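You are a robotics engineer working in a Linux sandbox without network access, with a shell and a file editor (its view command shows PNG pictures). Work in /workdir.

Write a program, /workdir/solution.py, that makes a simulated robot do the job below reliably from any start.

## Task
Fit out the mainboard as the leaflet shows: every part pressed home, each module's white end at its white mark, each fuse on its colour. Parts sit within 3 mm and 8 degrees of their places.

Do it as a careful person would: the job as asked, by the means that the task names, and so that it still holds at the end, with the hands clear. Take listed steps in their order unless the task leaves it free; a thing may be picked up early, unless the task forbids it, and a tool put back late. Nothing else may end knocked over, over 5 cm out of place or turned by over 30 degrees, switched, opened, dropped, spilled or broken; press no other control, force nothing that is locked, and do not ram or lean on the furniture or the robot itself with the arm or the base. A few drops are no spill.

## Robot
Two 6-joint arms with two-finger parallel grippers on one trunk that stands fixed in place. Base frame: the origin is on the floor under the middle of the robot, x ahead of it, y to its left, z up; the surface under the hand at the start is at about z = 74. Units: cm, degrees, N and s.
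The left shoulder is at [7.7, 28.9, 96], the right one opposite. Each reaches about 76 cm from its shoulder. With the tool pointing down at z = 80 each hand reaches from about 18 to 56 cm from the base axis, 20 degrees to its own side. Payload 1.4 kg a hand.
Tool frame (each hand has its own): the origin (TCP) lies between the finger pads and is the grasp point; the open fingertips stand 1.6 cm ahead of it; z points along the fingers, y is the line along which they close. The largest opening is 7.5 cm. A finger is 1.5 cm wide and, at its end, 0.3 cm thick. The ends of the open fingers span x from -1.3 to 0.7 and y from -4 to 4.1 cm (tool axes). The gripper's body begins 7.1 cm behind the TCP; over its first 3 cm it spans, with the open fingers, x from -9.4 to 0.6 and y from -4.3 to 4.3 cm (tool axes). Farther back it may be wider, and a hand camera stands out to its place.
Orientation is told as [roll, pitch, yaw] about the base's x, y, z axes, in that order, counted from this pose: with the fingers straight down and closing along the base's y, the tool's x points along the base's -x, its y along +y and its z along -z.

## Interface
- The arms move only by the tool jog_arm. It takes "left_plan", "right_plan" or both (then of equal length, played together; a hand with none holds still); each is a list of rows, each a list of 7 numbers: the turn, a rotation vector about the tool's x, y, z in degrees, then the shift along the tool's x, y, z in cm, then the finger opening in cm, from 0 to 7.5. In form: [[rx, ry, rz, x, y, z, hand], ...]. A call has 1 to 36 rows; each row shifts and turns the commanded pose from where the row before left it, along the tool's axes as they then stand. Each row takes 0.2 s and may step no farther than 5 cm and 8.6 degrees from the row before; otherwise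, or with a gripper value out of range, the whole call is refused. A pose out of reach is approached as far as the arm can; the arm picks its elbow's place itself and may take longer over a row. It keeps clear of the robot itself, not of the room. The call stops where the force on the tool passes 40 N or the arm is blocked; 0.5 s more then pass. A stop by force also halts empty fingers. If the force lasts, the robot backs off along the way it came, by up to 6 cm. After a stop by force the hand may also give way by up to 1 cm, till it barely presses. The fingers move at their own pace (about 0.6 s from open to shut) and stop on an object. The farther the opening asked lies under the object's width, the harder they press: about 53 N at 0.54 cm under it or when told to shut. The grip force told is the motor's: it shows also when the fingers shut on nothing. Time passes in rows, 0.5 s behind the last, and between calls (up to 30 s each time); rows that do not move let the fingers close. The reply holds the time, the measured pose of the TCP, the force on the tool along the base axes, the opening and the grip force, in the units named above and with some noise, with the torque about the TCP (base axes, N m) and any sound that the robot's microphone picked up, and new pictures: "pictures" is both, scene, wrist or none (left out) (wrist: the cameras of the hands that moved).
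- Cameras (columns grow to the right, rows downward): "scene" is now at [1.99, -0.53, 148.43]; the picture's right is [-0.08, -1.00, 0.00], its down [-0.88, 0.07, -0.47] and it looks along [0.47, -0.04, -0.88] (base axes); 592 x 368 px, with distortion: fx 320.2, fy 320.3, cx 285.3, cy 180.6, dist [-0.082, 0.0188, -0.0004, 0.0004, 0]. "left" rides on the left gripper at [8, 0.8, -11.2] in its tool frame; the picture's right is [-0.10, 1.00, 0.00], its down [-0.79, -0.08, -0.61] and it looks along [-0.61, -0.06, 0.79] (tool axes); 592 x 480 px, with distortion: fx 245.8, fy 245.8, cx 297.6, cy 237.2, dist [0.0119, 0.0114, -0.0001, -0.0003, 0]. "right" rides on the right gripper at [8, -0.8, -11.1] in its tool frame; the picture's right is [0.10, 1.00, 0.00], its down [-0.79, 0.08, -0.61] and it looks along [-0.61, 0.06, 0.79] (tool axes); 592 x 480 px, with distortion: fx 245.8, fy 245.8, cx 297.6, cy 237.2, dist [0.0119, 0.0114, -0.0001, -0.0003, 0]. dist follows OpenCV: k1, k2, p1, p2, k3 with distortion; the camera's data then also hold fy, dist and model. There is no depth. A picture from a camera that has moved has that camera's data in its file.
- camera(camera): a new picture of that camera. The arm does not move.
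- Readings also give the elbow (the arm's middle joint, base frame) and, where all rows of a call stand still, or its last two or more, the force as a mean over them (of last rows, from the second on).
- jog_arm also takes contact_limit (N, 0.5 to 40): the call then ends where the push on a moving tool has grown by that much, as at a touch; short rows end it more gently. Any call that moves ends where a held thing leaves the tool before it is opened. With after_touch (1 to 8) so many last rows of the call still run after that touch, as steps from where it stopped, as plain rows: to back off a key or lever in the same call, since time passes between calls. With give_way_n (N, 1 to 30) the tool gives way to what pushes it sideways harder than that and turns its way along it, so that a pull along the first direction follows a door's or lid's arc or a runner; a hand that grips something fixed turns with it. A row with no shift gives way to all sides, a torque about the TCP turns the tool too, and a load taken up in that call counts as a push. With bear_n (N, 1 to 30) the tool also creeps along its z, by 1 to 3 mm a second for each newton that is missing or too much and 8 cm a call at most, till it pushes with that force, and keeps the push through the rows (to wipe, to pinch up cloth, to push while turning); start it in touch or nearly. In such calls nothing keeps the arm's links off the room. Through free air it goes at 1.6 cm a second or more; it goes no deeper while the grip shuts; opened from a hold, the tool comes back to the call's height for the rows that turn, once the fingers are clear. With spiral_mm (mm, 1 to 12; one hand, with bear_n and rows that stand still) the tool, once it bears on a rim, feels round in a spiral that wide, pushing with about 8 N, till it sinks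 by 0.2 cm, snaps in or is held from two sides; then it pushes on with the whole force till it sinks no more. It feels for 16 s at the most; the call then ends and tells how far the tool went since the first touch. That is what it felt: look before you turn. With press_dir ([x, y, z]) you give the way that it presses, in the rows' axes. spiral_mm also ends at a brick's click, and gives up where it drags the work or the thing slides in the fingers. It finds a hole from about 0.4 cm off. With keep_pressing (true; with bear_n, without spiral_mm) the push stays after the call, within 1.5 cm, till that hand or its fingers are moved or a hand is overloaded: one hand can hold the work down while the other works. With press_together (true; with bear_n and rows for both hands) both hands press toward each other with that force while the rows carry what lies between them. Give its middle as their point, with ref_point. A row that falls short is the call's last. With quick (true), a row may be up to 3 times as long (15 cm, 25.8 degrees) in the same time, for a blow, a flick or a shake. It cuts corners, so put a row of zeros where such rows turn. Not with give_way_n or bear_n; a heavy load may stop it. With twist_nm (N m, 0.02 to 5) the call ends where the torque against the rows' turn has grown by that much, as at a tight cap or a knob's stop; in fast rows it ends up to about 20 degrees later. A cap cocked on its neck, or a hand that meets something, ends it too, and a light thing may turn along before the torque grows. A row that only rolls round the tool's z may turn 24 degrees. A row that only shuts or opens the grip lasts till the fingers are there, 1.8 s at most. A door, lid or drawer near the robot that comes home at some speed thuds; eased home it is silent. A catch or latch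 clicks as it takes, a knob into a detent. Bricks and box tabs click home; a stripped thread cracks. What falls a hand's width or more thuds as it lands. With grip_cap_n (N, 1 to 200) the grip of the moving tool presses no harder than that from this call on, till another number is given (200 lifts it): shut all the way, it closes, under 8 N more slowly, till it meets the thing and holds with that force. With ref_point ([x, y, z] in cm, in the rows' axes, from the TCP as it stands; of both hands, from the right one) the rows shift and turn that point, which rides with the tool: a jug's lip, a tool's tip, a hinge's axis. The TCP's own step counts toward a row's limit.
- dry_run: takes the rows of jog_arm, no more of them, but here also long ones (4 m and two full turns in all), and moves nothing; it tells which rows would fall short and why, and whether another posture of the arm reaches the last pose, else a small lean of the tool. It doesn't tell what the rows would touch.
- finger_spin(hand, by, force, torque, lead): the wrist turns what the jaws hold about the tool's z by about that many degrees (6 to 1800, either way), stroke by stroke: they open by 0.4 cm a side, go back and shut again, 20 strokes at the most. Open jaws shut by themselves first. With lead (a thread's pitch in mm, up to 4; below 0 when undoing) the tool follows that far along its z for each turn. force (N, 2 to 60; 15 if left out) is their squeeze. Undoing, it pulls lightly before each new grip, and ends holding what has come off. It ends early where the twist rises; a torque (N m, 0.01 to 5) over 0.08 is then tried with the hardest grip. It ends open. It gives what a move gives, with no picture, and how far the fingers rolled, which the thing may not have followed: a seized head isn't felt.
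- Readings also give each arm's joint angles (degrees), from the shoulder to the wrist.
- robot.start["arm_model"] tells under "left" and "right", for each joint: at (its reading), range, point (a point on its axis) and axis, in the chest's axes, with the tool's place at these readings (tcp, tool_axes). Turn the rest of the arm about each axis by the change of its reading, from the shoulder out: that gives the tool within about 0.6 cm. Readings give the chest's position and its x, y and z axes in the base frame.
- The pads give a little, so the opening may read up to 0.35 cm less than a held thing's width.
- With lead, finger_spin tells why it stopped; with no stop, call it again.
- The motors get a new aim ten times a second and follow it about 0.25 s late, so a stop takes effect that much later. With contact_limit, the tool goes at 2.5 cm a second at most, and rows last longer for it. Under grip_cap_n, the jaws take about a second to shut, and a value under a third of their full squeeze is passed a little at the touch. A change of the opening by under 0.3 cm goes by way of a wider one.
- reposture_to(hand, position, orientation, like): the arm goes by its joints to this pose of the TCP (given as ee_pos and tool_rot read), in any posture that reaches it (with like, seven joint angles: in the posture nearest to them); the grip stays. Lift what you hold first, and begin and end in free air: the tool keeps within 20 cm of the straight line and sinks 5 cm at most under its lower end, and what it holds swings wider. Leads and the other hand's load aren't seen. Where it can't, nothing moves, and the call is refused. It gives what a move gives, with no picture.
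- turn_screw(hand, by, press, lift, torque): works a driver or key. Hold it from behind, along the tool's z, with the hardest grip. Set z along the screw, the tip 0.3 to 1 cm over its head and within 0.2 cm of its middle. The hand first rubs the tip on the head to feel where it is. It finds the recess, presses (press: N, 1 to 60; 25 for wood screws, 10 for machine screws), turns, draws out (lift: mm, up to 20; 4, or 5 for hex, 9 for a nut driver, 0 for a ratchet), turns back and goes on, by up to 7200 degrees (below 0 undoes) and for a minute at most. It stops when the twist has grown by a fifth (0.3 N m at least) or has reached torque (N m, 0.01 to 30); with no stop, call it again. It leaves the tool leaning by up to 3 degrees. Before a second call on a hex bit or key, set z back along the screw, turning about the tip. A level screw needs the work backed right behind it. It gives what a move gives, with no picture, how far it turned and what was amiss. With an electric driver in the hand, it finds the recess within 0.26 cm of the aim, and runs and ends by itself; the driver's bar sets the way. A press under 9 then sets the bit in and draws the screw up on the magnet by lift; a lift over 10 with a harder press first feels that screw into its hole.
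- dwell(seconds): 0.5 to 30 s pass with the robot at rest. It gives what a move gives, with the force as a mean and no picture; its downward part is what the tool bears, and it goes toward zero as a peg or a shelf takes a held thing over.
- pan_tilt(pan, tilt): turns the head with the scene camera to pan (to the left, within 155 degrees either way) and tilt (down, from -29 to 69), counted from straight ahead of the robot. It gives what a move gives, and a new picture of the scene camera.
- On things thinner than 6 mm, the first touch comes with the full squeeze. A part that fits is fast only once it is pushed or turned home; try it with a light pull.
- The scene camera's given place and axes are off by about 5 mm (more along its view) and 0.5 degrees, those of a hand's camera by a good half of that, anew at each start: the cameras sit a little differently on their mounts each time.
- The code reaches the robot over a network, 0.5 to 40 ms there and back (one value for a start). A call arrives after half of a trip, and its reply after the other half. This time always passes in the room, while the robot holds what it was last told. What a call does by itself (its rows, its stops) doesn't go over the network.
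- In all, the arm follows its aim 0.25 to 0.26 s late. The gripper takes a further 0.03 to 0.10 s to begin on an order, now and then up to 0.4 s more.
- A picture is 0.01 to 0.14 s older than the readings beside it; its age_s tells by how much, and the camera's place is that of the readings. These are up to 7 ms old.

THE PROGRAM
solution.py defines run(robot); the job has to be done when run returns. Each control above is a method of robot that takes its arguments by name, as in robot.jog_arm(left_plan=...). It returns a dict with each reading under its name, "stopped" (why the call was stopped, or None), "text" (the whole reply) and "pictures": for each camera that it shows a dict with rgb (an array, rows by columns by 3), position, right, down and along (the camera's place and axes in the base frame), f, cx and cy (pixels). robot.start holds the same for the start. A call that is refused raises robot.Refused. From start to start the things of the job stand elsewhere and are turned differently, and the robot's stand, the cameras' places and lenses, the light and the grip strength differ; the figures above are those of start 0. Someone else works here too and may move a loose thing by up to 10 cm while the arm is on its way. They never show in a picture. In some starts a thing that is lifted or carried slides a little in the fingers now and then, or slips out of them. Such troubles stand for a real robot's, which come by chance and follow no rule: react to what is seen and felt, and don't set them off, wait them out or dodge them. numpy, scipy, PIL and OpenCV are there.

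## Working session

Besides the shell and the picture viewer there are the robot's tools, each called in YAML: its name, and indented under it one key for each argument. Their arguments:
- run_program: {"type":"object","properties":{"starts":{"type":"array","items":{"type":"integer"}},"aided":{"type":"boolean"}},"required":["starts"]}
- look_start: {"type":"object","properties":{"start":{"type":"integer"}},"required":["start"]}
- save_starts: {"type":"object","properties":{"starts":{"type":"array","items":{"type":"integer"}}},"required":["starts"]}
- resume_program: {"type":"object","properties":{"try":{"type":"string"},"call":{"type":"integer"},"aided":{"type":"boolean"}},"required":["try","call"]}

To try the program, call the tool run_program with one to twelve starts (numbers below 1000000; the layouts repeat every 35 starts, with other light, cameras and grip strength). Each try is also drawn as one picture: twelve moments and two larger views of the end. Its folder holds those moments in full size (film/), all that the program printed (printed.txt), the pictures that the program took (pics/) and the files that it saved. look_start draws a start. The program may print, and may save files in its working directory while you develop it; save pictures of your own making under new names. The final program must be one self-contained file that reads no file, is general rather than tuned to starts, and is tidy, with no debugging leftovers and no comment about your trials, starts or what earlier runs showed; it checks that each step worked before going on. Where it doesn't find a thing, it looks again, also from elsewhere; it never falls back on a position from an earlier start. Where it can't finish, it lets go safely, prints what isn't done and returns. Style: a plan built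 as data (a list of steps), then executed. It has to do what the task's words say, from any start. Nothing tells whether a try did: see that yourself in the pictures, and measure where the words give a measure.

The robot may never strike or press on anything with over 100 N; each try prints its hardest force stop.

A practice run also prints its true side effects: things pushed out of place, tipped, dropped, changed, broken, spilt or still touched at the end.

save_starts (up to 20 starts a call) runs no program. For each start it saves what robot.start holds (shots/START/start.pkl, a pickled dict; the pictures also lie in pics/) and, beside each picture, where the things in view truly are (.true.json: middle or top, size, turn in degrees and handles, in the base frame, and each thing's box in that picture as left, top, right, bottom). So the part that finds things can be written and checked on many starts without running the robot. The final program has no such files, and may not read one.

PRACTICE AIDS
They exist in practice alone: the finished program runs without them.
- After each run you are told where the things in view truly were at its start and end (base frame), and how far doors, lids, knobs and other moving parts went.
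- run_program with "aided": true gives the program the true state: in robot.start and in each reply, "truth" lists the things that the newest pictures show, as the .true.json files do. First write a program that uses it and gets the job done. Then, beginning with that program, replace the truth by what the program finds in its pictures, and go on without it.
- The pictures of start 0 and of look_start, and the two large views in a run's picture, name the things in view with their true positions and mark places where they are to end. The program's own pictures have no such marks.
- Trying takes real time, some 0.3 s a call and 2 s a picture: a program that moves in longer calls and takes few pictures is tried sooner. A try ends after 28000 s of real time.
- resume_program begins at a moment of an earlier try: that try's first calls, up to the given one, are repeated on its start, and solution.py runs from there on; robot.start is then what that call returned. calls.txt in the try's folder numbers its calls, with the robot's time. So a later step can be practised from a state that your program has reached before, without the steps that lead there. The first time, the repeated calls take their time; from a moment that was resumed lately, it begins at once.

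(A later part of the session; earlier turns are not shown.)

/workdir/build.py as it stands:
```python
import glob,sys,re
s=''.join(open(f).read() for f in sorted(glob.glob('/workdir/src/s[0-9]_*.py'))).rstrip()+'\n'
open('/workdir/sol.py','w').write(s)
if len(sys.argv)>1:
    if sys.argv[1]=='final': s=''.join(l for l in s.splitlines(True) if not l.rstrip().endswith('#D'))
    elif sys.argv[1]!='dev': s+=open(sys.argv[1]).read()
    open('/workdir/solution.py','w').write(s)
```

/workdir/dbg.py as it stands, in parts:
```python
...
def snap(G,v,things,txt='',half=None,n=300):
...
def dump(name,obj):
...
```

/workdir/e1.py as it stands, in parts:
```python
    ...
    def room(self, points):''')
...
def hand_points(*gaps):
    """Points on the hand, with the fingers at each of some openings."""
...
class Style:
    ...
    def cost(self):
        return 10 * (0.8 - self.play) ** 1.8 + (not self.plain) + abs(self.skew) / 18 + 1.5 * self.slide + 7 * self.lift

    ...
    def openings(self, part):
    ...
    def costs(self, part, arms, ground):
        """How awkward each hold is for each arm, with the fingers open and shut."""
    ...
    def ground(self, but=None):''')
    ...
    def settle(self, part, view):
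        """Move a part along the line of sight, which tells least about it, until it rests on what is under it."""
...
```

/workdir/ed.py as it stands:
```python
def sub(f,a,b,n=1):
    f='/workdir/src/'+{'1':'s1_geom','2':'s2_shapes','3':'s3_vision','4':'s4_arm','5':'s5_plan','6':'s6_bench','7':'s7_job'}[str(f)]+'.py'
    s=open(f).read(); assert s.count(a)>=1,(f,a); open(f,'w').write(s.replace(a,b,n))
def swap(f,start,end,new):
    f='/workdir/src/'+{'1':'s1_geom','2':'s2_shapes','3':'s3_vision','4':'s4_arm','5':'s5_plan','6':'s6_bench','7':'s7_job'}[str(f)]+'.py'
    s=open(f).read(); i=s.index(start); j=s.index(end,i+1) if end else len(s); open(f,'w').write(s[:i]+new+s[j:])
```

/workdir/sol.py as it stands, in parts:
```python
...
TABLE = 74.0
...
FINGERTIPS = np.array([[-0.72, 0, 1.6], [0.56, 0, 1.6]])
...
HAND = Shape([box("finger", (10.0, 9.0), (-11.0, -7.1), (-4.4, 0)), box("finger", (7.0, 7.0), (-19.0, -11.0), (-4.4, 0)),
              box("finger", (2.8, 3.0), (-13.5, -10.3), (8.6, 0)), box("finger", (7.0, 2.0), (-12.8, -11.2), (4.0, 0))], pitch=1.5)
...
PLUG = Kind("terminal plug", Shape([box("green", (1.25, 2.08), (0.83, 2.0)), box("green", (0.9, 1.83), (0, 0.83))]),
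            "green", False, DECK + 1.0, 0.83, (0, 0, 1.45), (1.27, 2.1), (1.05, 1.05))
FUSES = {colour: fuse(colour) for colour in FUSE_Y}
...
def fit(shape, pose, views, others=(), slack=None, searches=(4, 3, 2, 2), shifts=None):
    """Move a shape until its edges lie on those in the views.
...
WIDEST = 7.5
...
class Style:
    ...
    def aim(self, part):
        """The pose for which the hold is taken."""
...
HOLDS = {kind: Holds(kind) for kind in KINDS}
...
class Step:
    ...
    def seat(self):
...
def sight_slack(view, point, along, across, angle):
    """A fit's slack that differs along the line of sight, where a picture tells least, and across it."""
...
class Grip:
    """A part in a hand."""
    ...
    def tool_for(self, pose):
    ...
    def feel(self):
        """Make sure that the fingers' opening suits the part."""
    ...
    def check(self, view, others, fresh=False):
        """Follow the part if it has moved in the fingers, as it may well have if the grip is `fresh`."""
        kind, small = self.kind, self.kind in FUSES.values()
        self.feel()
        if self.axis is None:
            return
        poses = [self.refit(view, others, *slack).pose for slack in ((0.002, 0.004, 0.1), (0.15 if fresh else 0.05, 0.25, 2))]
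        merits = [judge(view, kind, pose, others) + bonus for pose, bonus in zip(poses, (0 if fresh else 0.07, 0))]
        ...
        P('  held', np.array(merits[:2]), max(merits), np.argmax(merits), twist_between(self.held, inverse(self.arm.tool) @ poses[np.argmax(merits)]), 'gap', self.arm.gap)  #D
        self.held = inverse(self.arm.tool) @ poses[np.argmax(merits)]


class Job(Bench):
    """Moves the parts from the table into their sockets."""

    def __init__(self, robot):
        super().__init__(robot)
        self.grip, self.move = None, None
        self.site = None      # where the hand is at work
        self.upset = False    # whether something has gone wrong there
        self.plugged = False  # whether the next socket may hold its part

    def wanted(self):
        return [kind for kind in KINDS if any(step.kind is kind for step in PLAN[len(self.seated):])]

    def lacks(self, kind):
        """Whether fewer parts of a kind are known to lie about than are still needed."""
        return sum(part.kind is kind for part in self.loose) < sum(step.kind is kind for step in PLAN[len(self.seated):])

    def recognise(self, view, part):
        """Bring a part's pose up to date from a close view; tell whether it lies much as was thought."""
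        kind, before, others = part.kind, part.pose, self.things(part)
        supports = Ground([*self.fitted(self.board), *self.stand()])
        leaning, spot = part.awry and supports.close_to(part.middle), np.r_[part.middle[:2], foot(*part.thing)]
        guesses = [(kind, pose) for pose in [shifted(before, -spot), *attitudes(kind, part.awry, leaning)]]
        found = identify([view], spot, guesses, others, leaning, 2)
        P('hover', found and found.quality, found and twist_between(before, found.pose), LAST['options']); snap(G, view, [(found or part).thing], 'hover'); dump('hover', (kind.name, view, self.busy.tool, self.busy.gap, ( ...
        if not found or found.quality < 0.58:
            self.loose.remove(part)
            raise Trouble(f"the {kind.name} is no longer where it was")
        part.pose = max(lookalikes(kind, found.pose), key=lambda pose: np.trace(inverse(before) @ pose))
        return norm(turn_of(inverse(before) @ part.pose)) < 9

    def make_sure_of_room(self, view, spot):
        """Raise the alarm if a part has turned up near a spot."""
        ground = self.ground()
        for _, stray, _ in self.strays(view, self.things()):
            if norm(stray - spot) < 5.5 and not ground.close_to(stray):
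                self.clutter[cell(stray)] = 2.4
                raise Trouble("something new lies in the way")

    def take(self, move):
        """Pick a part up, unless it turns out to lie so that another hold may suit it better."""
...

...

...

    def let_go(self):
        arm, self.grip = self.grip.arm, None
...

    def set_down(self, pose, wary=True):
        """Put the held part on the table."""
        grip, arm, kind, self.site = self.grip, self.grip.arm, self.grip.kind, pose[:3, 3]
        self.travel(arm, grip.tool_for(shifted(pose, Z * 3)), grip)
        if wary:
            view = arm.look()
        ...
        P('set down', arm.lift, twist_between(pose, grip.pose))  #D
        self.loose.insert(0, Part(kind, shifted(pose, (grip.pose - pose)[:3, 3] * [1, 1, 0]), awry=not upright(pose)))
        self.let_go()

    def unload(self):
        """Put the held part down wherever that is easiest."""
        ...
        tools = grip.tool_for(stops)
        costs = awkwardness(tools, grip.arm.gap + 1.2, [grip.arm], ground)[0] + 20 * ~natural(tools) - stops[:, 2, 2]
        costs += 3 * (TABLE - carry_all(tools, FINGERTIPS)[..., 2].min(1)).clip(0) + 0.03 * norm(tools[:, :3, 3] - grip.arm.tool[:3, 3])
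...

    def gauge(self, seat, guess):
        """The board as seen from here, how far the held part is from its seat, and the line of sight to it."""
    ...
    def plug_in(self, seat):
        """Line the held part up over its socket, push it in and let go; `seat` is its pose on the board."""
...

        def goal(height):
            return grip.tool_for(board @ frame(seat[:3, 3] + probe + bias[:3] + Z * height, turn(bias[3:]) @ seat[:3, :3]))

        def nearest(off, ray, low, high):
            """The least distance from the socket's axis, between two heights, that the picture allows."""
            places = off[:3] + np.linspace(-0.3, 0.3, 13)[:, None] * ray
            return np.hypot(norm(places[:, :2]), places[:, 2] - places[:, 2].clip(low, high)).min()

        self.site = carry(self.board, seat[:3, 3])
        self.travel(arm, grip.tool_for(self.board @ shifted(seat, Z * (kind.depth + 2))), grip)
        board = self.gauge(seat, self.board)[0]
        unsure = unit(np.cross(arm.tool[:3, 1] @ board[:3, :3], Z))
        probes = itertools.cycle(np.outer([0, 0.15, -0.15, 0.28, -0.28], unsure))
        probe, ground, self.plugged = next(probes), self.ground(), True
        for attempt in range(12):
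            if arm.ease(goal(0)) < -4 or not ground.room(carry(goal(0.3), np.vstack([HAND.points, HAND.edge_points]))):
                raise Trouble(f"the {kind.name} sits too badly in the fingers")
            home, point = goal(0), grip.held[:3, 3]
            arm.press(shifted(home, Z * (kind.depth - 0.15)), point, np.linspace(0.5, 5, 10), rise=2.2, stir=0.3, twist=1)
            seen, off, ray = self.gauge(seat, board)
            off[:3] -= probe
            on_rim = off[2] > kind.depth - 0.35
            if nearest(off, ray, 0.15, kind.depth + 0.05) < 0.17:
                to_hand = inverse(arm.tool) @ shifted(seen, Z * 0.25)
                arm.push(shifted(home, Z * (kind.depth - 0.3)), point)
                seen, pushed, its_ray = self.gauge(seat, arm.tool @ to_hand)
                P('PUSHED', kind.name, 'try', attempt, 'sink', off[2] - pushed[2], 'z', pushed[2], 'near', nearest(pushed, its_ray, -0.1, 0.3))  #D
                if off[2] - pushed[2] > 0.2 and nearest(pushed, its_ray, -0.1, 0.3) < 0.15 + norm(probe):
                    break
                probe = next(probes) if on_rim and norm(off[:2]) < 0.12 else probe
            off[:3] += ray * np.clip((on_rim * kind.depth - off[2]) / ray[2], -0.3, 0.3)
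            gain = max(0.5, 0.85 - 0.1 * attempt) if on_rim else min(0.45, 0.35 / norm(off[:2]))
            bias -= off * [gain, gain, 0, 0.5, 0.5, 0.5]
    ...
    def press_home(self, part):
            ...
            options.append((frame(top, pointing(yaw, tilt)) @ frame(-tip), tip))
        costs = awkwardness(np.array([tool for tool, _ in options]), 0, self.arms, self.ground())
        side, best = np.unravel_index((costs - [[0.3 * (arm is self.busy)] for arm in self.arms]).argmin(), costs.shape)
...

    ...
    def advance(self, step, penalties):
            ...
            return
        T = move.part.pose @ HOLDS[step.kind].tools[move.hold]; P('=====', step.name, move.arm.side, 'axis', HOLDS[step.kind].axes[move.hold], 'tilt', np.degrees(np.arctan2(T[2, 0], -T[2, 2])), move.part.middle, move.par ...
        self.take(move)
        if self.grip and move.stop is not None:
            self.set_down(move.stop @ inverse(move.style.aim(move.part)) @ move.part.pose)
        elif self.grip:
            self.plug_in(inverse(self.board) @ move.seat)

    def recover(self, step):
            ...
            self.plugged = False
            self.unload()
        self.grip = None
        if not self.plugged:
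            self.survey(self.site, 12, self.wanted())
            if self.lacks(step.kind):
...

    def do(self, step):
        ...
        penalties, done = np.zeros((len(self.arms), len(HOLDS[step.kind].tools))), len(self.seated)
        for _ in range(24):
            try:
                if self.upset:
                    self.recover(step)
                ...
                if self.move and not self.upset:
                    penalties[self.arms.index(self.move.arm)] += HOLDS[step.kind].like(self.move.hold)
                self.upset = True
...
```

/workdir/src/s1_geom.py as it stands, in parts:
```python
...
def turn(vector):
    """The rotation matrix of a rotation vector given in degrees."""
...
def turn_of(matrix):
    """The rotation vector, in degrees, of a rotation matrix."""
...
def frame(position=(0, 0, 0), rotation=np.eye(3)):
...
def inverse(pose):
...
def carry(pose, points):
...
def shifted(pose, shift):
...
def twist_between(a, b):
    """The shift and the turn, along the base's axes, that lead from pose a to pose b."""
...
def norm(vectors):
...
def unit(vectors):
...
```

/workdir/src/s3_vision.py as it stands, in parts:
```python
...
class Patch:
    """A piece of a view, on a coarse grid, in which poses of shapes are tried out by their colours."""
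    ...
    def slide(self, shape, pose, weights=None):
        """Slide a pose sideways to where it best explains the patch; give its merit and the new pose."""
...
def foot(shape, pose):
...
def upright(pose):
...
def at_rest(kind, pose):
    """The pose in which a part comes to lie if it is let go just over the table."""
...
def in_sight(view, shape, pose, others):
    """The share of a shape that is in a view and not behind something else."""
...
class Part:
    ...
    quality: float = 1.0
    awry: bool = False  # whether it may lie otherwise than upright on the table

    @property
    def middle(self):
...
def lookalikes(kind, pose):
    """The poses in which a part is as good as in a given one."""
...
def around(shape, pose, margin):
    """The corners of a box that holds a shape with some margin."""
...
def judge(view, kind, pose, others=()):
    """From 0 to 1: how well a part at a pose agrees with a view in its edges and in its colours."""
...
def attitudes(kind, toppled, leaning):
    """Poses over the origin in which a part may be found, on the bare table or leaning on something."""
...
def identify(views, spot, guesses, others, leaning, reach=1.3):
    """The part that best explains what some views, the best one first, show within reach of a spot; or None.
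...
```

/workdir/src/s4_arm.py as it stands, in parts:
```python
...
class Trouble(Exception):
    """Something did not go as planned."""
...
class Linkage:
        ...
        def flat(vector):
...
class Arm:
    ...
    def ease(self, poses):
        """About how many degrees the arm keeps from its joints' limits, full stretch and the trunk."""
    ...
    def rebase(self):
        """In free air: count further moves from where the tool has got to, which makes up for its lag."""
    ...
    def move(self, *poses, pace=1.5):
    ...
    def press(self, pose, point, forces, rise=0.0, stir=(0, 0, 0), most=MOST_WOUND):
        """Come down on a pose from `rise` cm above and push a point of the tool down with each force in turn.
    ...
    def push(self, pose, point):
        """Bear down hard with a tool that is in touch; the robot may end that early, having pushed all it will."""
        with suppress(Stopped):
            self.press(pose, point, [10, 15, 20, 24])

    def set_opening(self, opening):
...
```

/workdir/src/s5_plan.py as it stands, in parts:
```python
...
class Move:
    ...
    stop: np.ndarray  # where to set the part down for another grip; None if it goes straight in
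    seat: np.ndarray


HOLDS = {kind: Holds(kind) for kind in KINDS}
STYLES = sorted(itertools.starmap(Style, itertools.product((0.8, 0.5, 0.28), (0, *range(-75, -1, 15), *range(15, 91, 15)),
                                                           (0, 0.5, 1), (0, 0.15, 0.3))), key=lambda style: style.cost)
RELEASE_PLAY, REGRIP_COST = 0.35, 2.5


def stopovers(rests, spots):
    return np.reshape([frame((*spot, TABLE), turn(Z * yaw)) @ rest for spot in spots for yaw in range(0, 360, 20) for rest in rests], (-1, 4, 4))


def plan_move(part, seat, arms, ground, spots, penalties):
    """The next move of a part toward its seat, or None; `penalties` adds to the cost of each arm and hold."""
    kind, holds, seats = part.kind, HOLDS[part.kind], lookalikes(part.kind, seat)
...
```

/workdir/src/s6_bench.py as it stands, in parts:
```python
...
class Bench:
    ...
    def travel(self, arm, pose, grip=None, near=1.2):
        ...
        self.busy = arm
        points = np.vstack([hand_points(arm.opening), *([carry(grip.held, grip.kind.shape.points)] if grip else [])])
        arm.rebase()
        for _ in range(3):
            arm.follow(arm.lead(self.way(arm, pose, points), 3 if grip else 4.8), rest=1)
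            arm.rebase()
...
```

```bash
cd /workdir; cat > e2.py <<'E'
from ed import *
sub(7,'''        """Follow the part if it has moved in the fingers, as it may well have if the grip is `fresh`."""
        kind, small = self.kind, self.kind in FUSES.values()
        self.feel()
        if self.axis is None:
            return
''','''        """Follow the part if it has moved in the fingers, as it may well have if the grip is `fresh`; tell how well it shows."""
        kind, small = self.kind, self.kind in FUSES.values()
        self.feel()
        if self.axis is None:
            return 0.6
''')
sub(7,'''        self.held = inverse(self.arm.tool) @ poses[np.argmax(merits)]

''','''        self.held = inverse(self.arm.tool) @ poses[np.argmax(merits)]
        return max(merits)


class Touch:
    """Where a held part that bears on its socket truly is.

    Pictures of it all err alike, most of all along the line of sight.  The odds of each such error
    are weighed, touch after touch, by where the part can have come to rest: in the socket, on its
    rim or beside it.
    """

    def __init__(self, kind, ray, closing):
        self.kind, self.thin = kind, kind in FUSES.values()
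        steps = 0.03 * np.moveaxis(np.mgrid[-24:25, -24:25, -9:10], 0, -1)
        self.errors = steps @ np.array([ray, unit(np.cross(closing, Z)), closing])
        self.odds = ((1 + (steps / [0.28, 0.16 if self.thin else 0.08, 0.05]) ** 2) ** -2.5).prod(-1)
        self.error, self.entered, self.astray = np.zeros(3), 0.0, 0.0

    def weigh(self, off, pushed):
        """Take in how far from its seat the part appears, after a light touch or after it was `pushed`."""
        def bell(values, spread):
            return np.exp(-0.5 * (values / spread) ** 2)

        def centred(play):
            return expit((play + 0.07 * self.thin - abs(x)) / 0.025) * expit((play - abs(y)) / 0.025)

        x, y, z = np.moveaxis(off[:3] + self.errors, -1, 0)
        rim, ledge = self.kind.depth + 0.03 * (not pushed), 0.35 if self.thin else 2 if self.kind is PLUG else 0.25
        funnel = np.interp(z, [rim - 0.25, rim - 0.05], [0.08, 0.16])
        sunk = 4 * bell(z if pushed else z - rim + 0.2, 0.08) + 0.7 * ((z > 0) & (z < rim - 0.05 - 0.1 * pushed))
        cases = np.array([centred(funnel) * 0.16 / funnel * sunk,
                          (1 - 0.9 * centred(0.12)) * expit((ledge + 0.05 - abs(y)) / 0.03) * 8 * bell(z - rim, 0.05),
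                          expit((abs(y) - ledge) / 0.03) * (1.5 * bell(z + 0.05, 0.15) + 0.3 * (z < rim)),
                          np.full_like(z, 0.02)])
        cases *= gaussian_filter(self.odds, (0.5, 0.5 + self.thin * (1 + 2.5 * pushed + 4 * self.astray), 0.3))
        cases /= cases.sum()
        self.odds, (self.entered, _, self.astray, _) = cases.sum(0), cases.sum((1, 2, 3))
        self.error = self.errors.reshape(-1, 3)[gaussian_filter(self.odds, 1.5).argmax()]
        P('  touch', 'in', self.entered, 'astray', self.astray, 'error', self.error)  #D

''')
swap(7,"    def recognise(self","    def make_sure_of_room",'''    def recognise(self, view, part):
        """Bring a part's pose up to date from a close view; tell whether it lies much as was thought."""
        kind, before = part.kind, part.pose
        self.see_rack(view, part.middle)
        others, spot = self.things(part), np.r_[part.middle[:2], foot(*part.thing)]
        found = identify([view], spot, [(kind, shifted(before, -spot))], others, False, 2)
        LAST['prior'] = found and round(found.quality, 2)  #D
        if not found or found.quality < 0.82:
            leaning = part.awry and self.supports().close_to(part.middle)
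            other = identify([view], spot, [(kind, pose) for pose in attitudes(kind, part.awry, leaning)], others, leaning, 2)
            if other and (not found or other.quality > found.quality + 0.08 * part.awry):
                found = other
        P('hover', LAST['prior'], found and found.quality, found and twist_between(before, found.pose), LAST['options']); snap(G, view, [(found or part).thing], 'hover'); dump('hover', (kind.name, view, self.busy.tool, self.busy.gap, (found or part).pose, others))  #D
        if not found or found.quality < 0.58:
            self.loose.remove(part)
            raise Trouble(f"the {kind.name} is no longer where it was")
        found = self.settle(found, view) if part.awry else found
        part.pose = max(lookalikes(kind, found.pose), key=lambda pose: np.trace(inverse(before) @ pose))
        return norm(turn_of(inverse(before) @ part.pose)) < 9

''')
swap(7,"    def take(self, move):","    def let_go(",'''    def sight(self, move):
        """Look at a part from just over it; tell whether the hold that was planned still suits it."""
        arm, part = move.arm, move.part
        arm.opening, self.site = min(move.opening + 1.8, WIDEST), part.middle
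        self.travel(arm, above(move.tool, 5.5))
        view = arm.look()
        if not self.recognise(view, part):
            return False
        self.make_sure_of_room(view, part.middle)
        part.sightings += 1
        return part.sightings > 2 or np.isfinite(move.style.costs(part, [arm], self.ground(part))[0, move.hold])

    def track(self, move):
        """Refit a part that the hand is about to take; tell how far the hand is from its hold."""
        part, shape, view = move.part, move.part.kind.shape, move.arm.look()
        self.see_rack(view, part.middle)
        others = self.things(part)
        old, merits = part.pose, []  #D
        if in_sight(view, *part.thing, others) > 0.5:
            poses = [part.pose, Patch(view, around(*part.thing, 0.2), 0.9, others).slide(*part.thing)[1]]
            poses = [fit(shape, pose, [view], others, sight_slack(view, part.middle, 0.3, 0.3, 1.5), (5, 3, 2, 2)).pose for pose in poses]
            merits = [judge(view, part.kind, pose, others) for pose in poses]
            P('  merits', np.array(merits)) if max(merits) < 0.35 else 0; snap(G, view, [part.thing], 'lost') if max(merits) < 0.35 else 0  #D
            if max(merits) < 0.35:
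                raise Trouble(f"the {part.kind.name} is not between the fingers")
            part.pose = poses[int(merits[1] > merits[0] + 0.03)]
        P('look', np.array(merits), twist_between(old, part.pose), 'tips over foot', carry(move.arm.tool, FINGERTIPS)[:, 2].min() - foot(*part.thing), 'F', move.arm.lift, 'off', twist_between(move.tool, move.arm.tool)); snap(G, view, [part.thing], 'look'); dump('look', (part.kind.name, view, move.arm.tool, move.arm.gap, part.pose, others))  #D
        return twist_between(move.tool, move.arm.tool)

    def straddle(self, move):
        """Lower the open fingers on both sides of a part: till they touch down, if it lies flat."""
        arm, part = move.arm, move.part

        def tips_at(height):
            return shifted(move.tool, Z * (height - carry(move.tool, FINGERTIPS)[:, 2].min()))

        arm.opening = min(move.opening, WIDEST)
        for _ in range(3):
            arm.move(tips_at(carry(part.pose, part.kind.shape.points)[:, 2].max() + 0.5), pace=1)
            off = self.track(move)
            arm.rebase()
            if norm(off[:2]) < 0.6 * move.style.play:
                break
        tips = carry(move.tool, FINGERTIPS)[:, 2]
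        if tips.min() < foot(*part.thing) + 0.4 and not move.style.lift:
            for attempt in range(4):
                arm.press(tips_at(foot(*part.thing) - 0.2), FINGERTIPS[tips.argmin()], [2, 4], rise=1.5)
                if norm(self.track(move)[:2]) < 0.25 or attempt == 3:
                    break
                arm.move(tips_at(foot(*part.thing) + 1.5))
                arm.rebase()
            arm.move()
            return
        arm.move(shifted(move.tool, Z * 0.1), pace=0.4)
        for _ in range(3):
            if -0.2 < twist_between(move.tool, arm.tool)[2] < 0.15:
                break
            arm.rebase()
            arm.move(move.tool, pace=0.3)
        if self.track(move)[2] > 0.6:
            raise Trouble(f"the fingers do not get down beside the {part.kind.name}")

    def take(self, move):
        """Shut the fingers on a part and lift it; put it back unless it, and nothing else, has come along."""
        arm, part, kind = move.arm, move.part, move.part.kind
        self.loose.remove(part)
        grip, opening = Grip(arm, kind, None if move.style.skew else move.axis, part.pose), arm.opening
        arm.set_opening(0)
        down = arm.tool
        try:
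            grip.feel()
            arm.rebase()
            arm.move(shifted(arm.tool, Z * 2), above(arm.tool, 3), pace=1)
            view, others = arm.look(), self.things()
            merit = grip.check(view, others, fresh=True)
            snap(G, view, [(kind.shape, grip.pose)], 'held'); dump('held', (kind.name, view, arm.tool, arm.gap, grip.pose, others))  #D
            lying = fit(*part.thing, [view], others, sight_slack(view, part.middle, 0.1, 0.4, 3), (7, 5, 3, 2)).pose
            P('  left behind?', merit, judge(view, kind, lying, others))  #D
            if judge(view, kind, lying, others) > max(0.7, merit + 0.15):
                raise Trouble(f"the {kind.name} has not come along")
            if not self.see_rack(view, part.middle):
                raise Trouble(f"the rack has come along with the {kind.name}")
        except Trouble:
            if arm.gap > 0.25 and arm.tool[2, 3] > down[2, 3] + 0.5:
                with suppress(Stopped):
                    arm.move(shifted(down, Z * 2), shifted(down, Z * 0.1), pace=0.6)
            arm.set_opening(opening)
            raise
        self.grip = grip

''')
sub(7,'''        """Put the held part on the table."""
        grip, arm, kind, self.site = self.grip, self.grip.arm, self.grip.kind, pose[:3, 3]
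''','''        """Put the held part on the table."""
        grip, arm, kind, self.site = self.grip, self.grip.arm, self.grip.kind, pose[:3, 3]
        pose = shifted(pose, Z * (TABLE - foot(kind.shape, pose)))
''')
sub(7,"Part(kind, shifted(pose, (grip.pose - pose)[:3, 3] * [1, 1, 0]), awry=not upright(pose))","Part(kind, at_rest(kind, shifted(pose, (grip.pose - pose)[:3, 3])), awry=not upright(pose))")
sub(7,"awkwardness(tools, grip.arm.gap + 1.2,","awkwardness(tools, [round(grip.arm.gap + 1.2, 1)],")
sub(7,"in options]), 0, self.arms","in options]), [0], self.arms")
swap(7,"        def goal(height):","        with suppress(Stopped):\n            arm.press(home",'''        def goal(height):
            return grip.tool_for(board @ frame(seat[:3, 3] + bias[:3] + Z * height, turn(bias[3:]) @ seat[:3, :3]))

        self.site = carry(self.board, seat[:3, 3])
        self.travel(arm, grip.tool_for(self.board @ shifted(seat, Z * (kind.depth + 2))), grip)
        board, _, ray = self.gauge(seat, self.board)
        touch, ground, self.plugged = Touch(kind, ray, arm.tool[:3, 1] @ board[:3, :3]), self.ground(), True
        stir, most = ((0.22, 0.13, 1), 1.1) if touch.thin else ((0.3, 0.25, 1), 1.6)
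        for attempt in range(16):
            if arm.ease(goal(0)) < -4 or not ground.room(carry(goal(0.3), np.vstack([HAND.points, HAND.edge_points]))):
                raise Trouble(f"the {kind.name} sits too badly in the fingers")
            home, point = goal(0), grip.held[:3, 3]
            arm.press(shifted(home, Z * (kind.depth - 0.15)), point, np.linspace(0.5, 5, 10), 2.2, stir, most)
            seen, off, _ = self.gauge(seat, board)
            touch.weigh(off, pushed=False)
            beside = touch.astray > 0.5
            if touch.entered > 0.2:
                to_hand = inverse(arm.tool) @ shifted(seen, Z * 0.25)
                arm.push(shifted(home, Z * (kind.depth - 0.3)), point)
                pushed = self.gauge(seat, arm.tool @ to_hand)[1]
                touch.weigh(pushed, pushed=True)
                P('PUSHED', kind.name, 'try', attempt, 'sink', off[2] - pushed[2], 'z', pushed[2])  #D
                if touch.entered > 0.5 and off[2] - pushed[2] > 0.15:
                    break
            off[:3] += touch.error
            if beside:
                bias[:2] -= off[:2] * [0.15, 0.3] / max(1, abs(off[1]) / 0.45)
            else:
                bias -= off * [1, 1, 0, 0.6, 0.6, 0.6] * max(0.55, 0.85 - 0.1 * attempt)
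        else:
            raise Trouble(f"the {kind.name} does not enter its socket")
''')
sub(7,'''        T = move.part.pose @ HOLDS[step.kind].tools[move.hold]; P('=====', step.name, move.arm.side, 'axis', HOLDS[step.kind].axes[move.hold], 'tilt', np.degrees(np.arctan2(T[2, 0], -T[2, 2])), move.part.middle, move.part.quality, (move.style.play, move.style.skew), 'cost', move.cost, 'stop', None if move.stop is None else move.stop[:2, 3])  #D
        self.take(move)
        if self.grip and move.stop is not None:
            self.set_down(move.stop @ inverse(move.style.aim(move.part)) @ move.part.pose)
        elif self.grip:
            self.plug_in(inverse(self.board) @ move.seat)
''','''        T = move.tool; P('=====', step.name, move.arm.side, 'axis', move.axis, 'tilt', np.degrees(np.arctan2(T[2, 0], -T[2, 2])), move.part.middle, move.part.quality, tuple(vars(move.style).values()), 'cost', move.cost, 'stop', None if move.stop is None else move.stop[:2, 3])  #D
        if not self.sight(move):
            return
        self.straddle(move)
        self.take(move)
        if move.stop is None:
            self.plug_in(inverse(self.board) @ move.seat)
        else:
            self.set_down(move.stop @ inverse(move.style.aim(move.part)) @ move.part.pose)
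''')
sub(7,'''            self.unload()
        self.grip = None
''','''            self.unload()
        elif self.grip:
            self.grip, self.site = None, self.grip.pose[:3, 3]
''')
sub(7,'''        for _ in range(24):
            try:
''','''        for _ in range(40):
            dump('state', ({k: v for k, v in vars(self).items() if k in ('board', 'rack', 'extent', 'inland', 'clutter', 'site', 'upset', 'plugged')}, len(self.seated), [(p.kind.name, p.pose, p.quality, p.awry) for p in self.loose], [(a.errors, a.mount, a.given_mount, a.opening) for a in self.arms], self.busy and self.busy.side, self.grip and (self.grip.kind.name, self.grip.axis, self.grip.held), penalties))  #D
            try:
''')
sub(7,"+= HOLDS[step.kind].like","+= 2.5 * HOLDS[step.kind].like")
sub(3,'''    awry: bool = False  # whether it may lie otherwise than upright on the table
''','''    awry: bool = False  # whether it may lie otherwise than upright on the table
    sightings: int = 0
''')
sub(5,'''    seat: np.ndarray

''','''    seat: np.ndarray

    @property
    def tool(self):
        return self.style.aim(self.part) @ HOLDS[self.part.kind].tools[self.hold]

    @property
    def axis(self):
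        return HOLDS[self.part.kind].axes[self.hold]

    @property
    def opening(self):
        return self.style.openings(self.part)[self.axis]

''')
sub(6,"hand_points(arm.opening)","hand_points(round(arm.opening, 1))")
sub(6,"(arm, pose, points), 3 if grip","(arm, pose, points), 3 if grip")
E
python3 e2.py && python3 build.py && cat t5.py && cat a6.py
```

```text
from tools import *
import sys,collections
from multiprocessing import Pool
def tpart(t):
    k=KN[t['name']]; R=turn(Z*(t['yaw']+90))
    if t['tilt']>45: return Part(k,frame([*t['centre'][:2],74],R)@max(RESTS[k],key=lambda r:r[2,1]))
    return Part(k,frame([*t['centre'][:2],74],R))
BP=pickle.load(open('BP.pkl','rb'))
def one(s):
    class R: start=pickle.load(open(f'shots/{s}/start.pkl','rb'))
    job=Job(R); job.board=board=frame([*BP[s],74])
    job.loose=[tpart(t) for t in truth(s) if t['name'] in KN]; o=f'{s} {board[:2,3].round()} '; t0=time.time()
    job.extent[int((board[0,3]-27)*2):int((board[0,3]+18)*2),int((board[1,3]+62-22)*2):int((board[1,3]+62+25)*2)]=True
    job.inland=job.extent&(job.PLACES[...,0]>20)
    for st in PLAN:
        k=st.kind; c=[p for p in job.loose if p.kind is k]
        if not c: continue
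        p=c[0]; g=job.ground(p); spots=job.free_spots(g); o+=k.name[0]+':'
        for i in range(5):
            m=plan_move(p,board@st.seat,job.arms,g,spots,np.zeros((2,240)))
            if not m: o+='FAIL'+str(p.middle[:2].round()); break
            o+=m.arm.side[0].upper()+'xy'[HOLDS[k].axes[m.hold]]+('' if m.style is STYLES[0] else f'({m.style.play},{m.style.skew})'); T=(m.seat if m.stop is None else m.stop)@HOLDS[k].tools[m.hold]
            if m.stop is None: o+='%d'%round(np.degrees(np.arctan2(T[2,0],-T[2,2])))+('' if m.arm.angles(T)[2]>42 else 'e%d'%m.arm.angles(T)[2]); break
            p.pose=m.stop
        o+=' '; job.loose.remove(p); job.seated.append((k.shape,st.seat))
    return o+'%.0fs'%(time.time()-t0)
for o in Pool(2).imap(one,[int(a) for a in sys.argv[1:]] or range(35)): print(o,flush=True)
from tools import *
ims=[]
for s in range(35):
    st=pickle.load(open(f'shots/{s}/start.pkl','rb'))
    for t in truth(s):
        if 'fuse' in t['name'] and (abs(t['tilt']-87)>1.5 or t['centre'][2]>74.35):
            p=np.array(t['centre']); vs=[View(c,campose(c)) for c in st['pictures'].values()]
            vs=[v for v in vs if v.holds(v.project(p)[0],10) and v.project(p)[1]>3]
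            v=min(vs,key=lambda v:norm(v.eye-p)/v.f); u,z=v.project(p); h=int(5*v.f/z)
            im=cv2.getRectSubPix(np.clip(v.rgb,0,255).astype('u1')[:,:,::-1].copy(),(2*h,2*h),tuple(map(float,u))); im=cv2.resize(im,(250,250),interpolation=cv2.INTER_CUBIC)
            if v.size[1]>400: im=im[::-1,::-1].copy()
            cv2.putText(im,f"{s} {t['name'][0]} {t['centre']} t{t['tilt']}",(2,13),0,.42,(0,0,0),1); ims.append(im)
mont(ims,'v/a.png',6)
```

```bash
cd /workdir; sed -i "s/f'({m.style.play},{m.style.skew})'/str(tuple(vars(m.style).values())).replace(' ','')/" t5.py; timeout 560 python3 t5.py 0 2 3 11 15 17 18 20 21 22 25 32 2>&1 | cut -c1-330
```

```text
0 [48. -8.] s:Rx-36 p:Ly-12 d:LyRy-18 d:Ly-24 d:LyRy-12 d:LyRy-12 d:Ly(0.8,30,0,0)Ry-6 r:Ry-6 r:Ry0 r:LxRx42 b:Rx42 y:LxRx42 t:Ry-30 t:Rx18 t:Ry-18 t:Rx-24 11s
2 [49.  5.] s:Ly-30 p:Lx-12 d:Ry-48 d:Ly-6 d:LyLy-12 d:Ly-18 d:Ry-42 r:Ly-12 r:Ry-30 r:LxLx-48 b:RxRx-48 y:Rx42 t:Ry(0.8,30,0,0)Ly-18 t:Lx12 t:Ly-36 t:Ly-24 10s
3 [54.  1.] s:Lx(0.8,15,0,0)Lx-12 p:Lx-12 d:Ly-24 d:LyLy-24 d:LyLy-30 d:Ly-36 d:Ly-42 r:Ly-24 r:Rx-36 r:LxRx42 b:Rx42 y:LxRx42 t:Rx(0.8,-15,0,0)Ly-30 t:Ly-36 t:Ly-36 t:Ry-48 10s
11 [43. -4.] s:Lx-12 p:Lx-12 d:Ry-18 d:LyLy-12 d:LyRy-6 d:LyRy-6 d:LyRy0 r:Rx12 r:Ry(0.5,0,0,0)-30 r:RxRx42 b:LxRx42 y:Rx0 t:Ly-24 t:Rx-36 t:Ry-30 t:Ry-6 11s
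15 [43.  1.] s:Ly0 p:Ly-6 d:LyLy-6 d:Ly-6 d:LyLy-12 d:Ly-12 d:Ly-24 r:Ry-6 r:Ly-6 r:Lx(0.8,45,0,0)Lx-48 b:RxRx42 y:LxRx42 t:Lx-6 t:Ly-42 t:Rx-18 t:Ry-12 10s
17 [48.  2.] s:Lx-6 p:Lx6 d:Ly-12 d:LyLy-12 d:Ly-18 d:LyRy-18 d:LyRy-12 r:Rx-12 r:Rx-36 r:LxLx-48 b:RxRx42 y:LxRx42 t:Ly(0.8,0,0,0.3)Ly-18 t:Ly-24 t:Ry-30 t:Ry-24 15s
18 [43.  6.] s:Ly-6 p:Lx-6 d:Ly0 d:Ly-6 d:Ly-6 d:LyLy-6 d:LyRy-6 r:Ry-12 r:Ry-6 r:LxLx-48 b:RxRx-48 y:Rx-48 t:Lx12 t:Ly-24 t:Ly-12 t:Ry-24 8s
20 [49.  6.] s:Ly(0.8,-30,0,0)Lx0 p:Ly-6 d:LyLy-6 d:Ly-12 d:LyLy-12 d:LyLy-18 d:LyRy-18 r:Ry-24 r:Ry-18 r:Lx-48 b:LxLx-48 y:Rx42 t:Ly-18 t:Lx-24 t:Ly-30 t:Lx-30 16s
21 [44.  1.] s:Lx0 p:Ly0 d:Ly6 d:LyLy-6 d:Ly-12 d:LyRy-12 d:Ly-24 r:Ly-24 r:Ry-6 r:RxRx-48 b:Rx(0.8,45,0,0)Rx42 y:LxRx42 t:Lx12 t:Ly-36 t:Lx-18 t:Ry-18 10s
22 [38.  6.] s:Lx-12 p:Lx0 d:LyLy0 d:Ry-48 d:Ly6 d:Ly6 d:Ly-6 r:Ry-6 r:Ry0 r:Lx(0.8,-60,0,0)Lx-48 b:RxRx-48 y:Lx(0.8,-75,0,0)Lx-48 t:Lx30 t:Ry-24 t:Lx-12 t:Ry-12 10s
25 [60. -4.] s:Ly(0.8,15,0,0)Ly-30 p:LxLy-24 d:Ly-36 d:LyLy-42 d:Ly-48 d:LyRy-30 d:LyRy-30 r:Ry-30 r:Ry-24 r:Rx42 b:Rx42 y:Rx42 t:Ly-48 t:Ry-48e41 t:RxRy-48 t:Ry-42 10s
32 [43.  0.] s:Lx6 p:Ly-12 d:Ly6 d:Ly0 d:Ly-6 d:LyRy-6 d:LyRy-6 r:LyLy-6 r:Ry-12 r:RxRx-48 b:RxRx42 y:LxRx42 t:Ry-30 t:Ry-24 t:Ry-18 t:Ry-12 13s
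```

```bash
cd /workdir; python3 - <<'E'
from ed import *
sub(5,"(not self.plain) + abs(self.skew) / 18 + 1.5 * self.slide + 7 * self.lift","2 * (not self.plain) + abs(self.skew) / 13 + 1.5 * self.slide + 7 * self.lift")
E
echo 'PLAN[:] = PLAN[9:12]' > fuses.py; python3 build.py fuses.py; python3 -c "import solution"; free -m | head -2
```

```text
               total        used        free      shared  buff/cache   available
Mem:            3984         384        3482          13         359        3600
```

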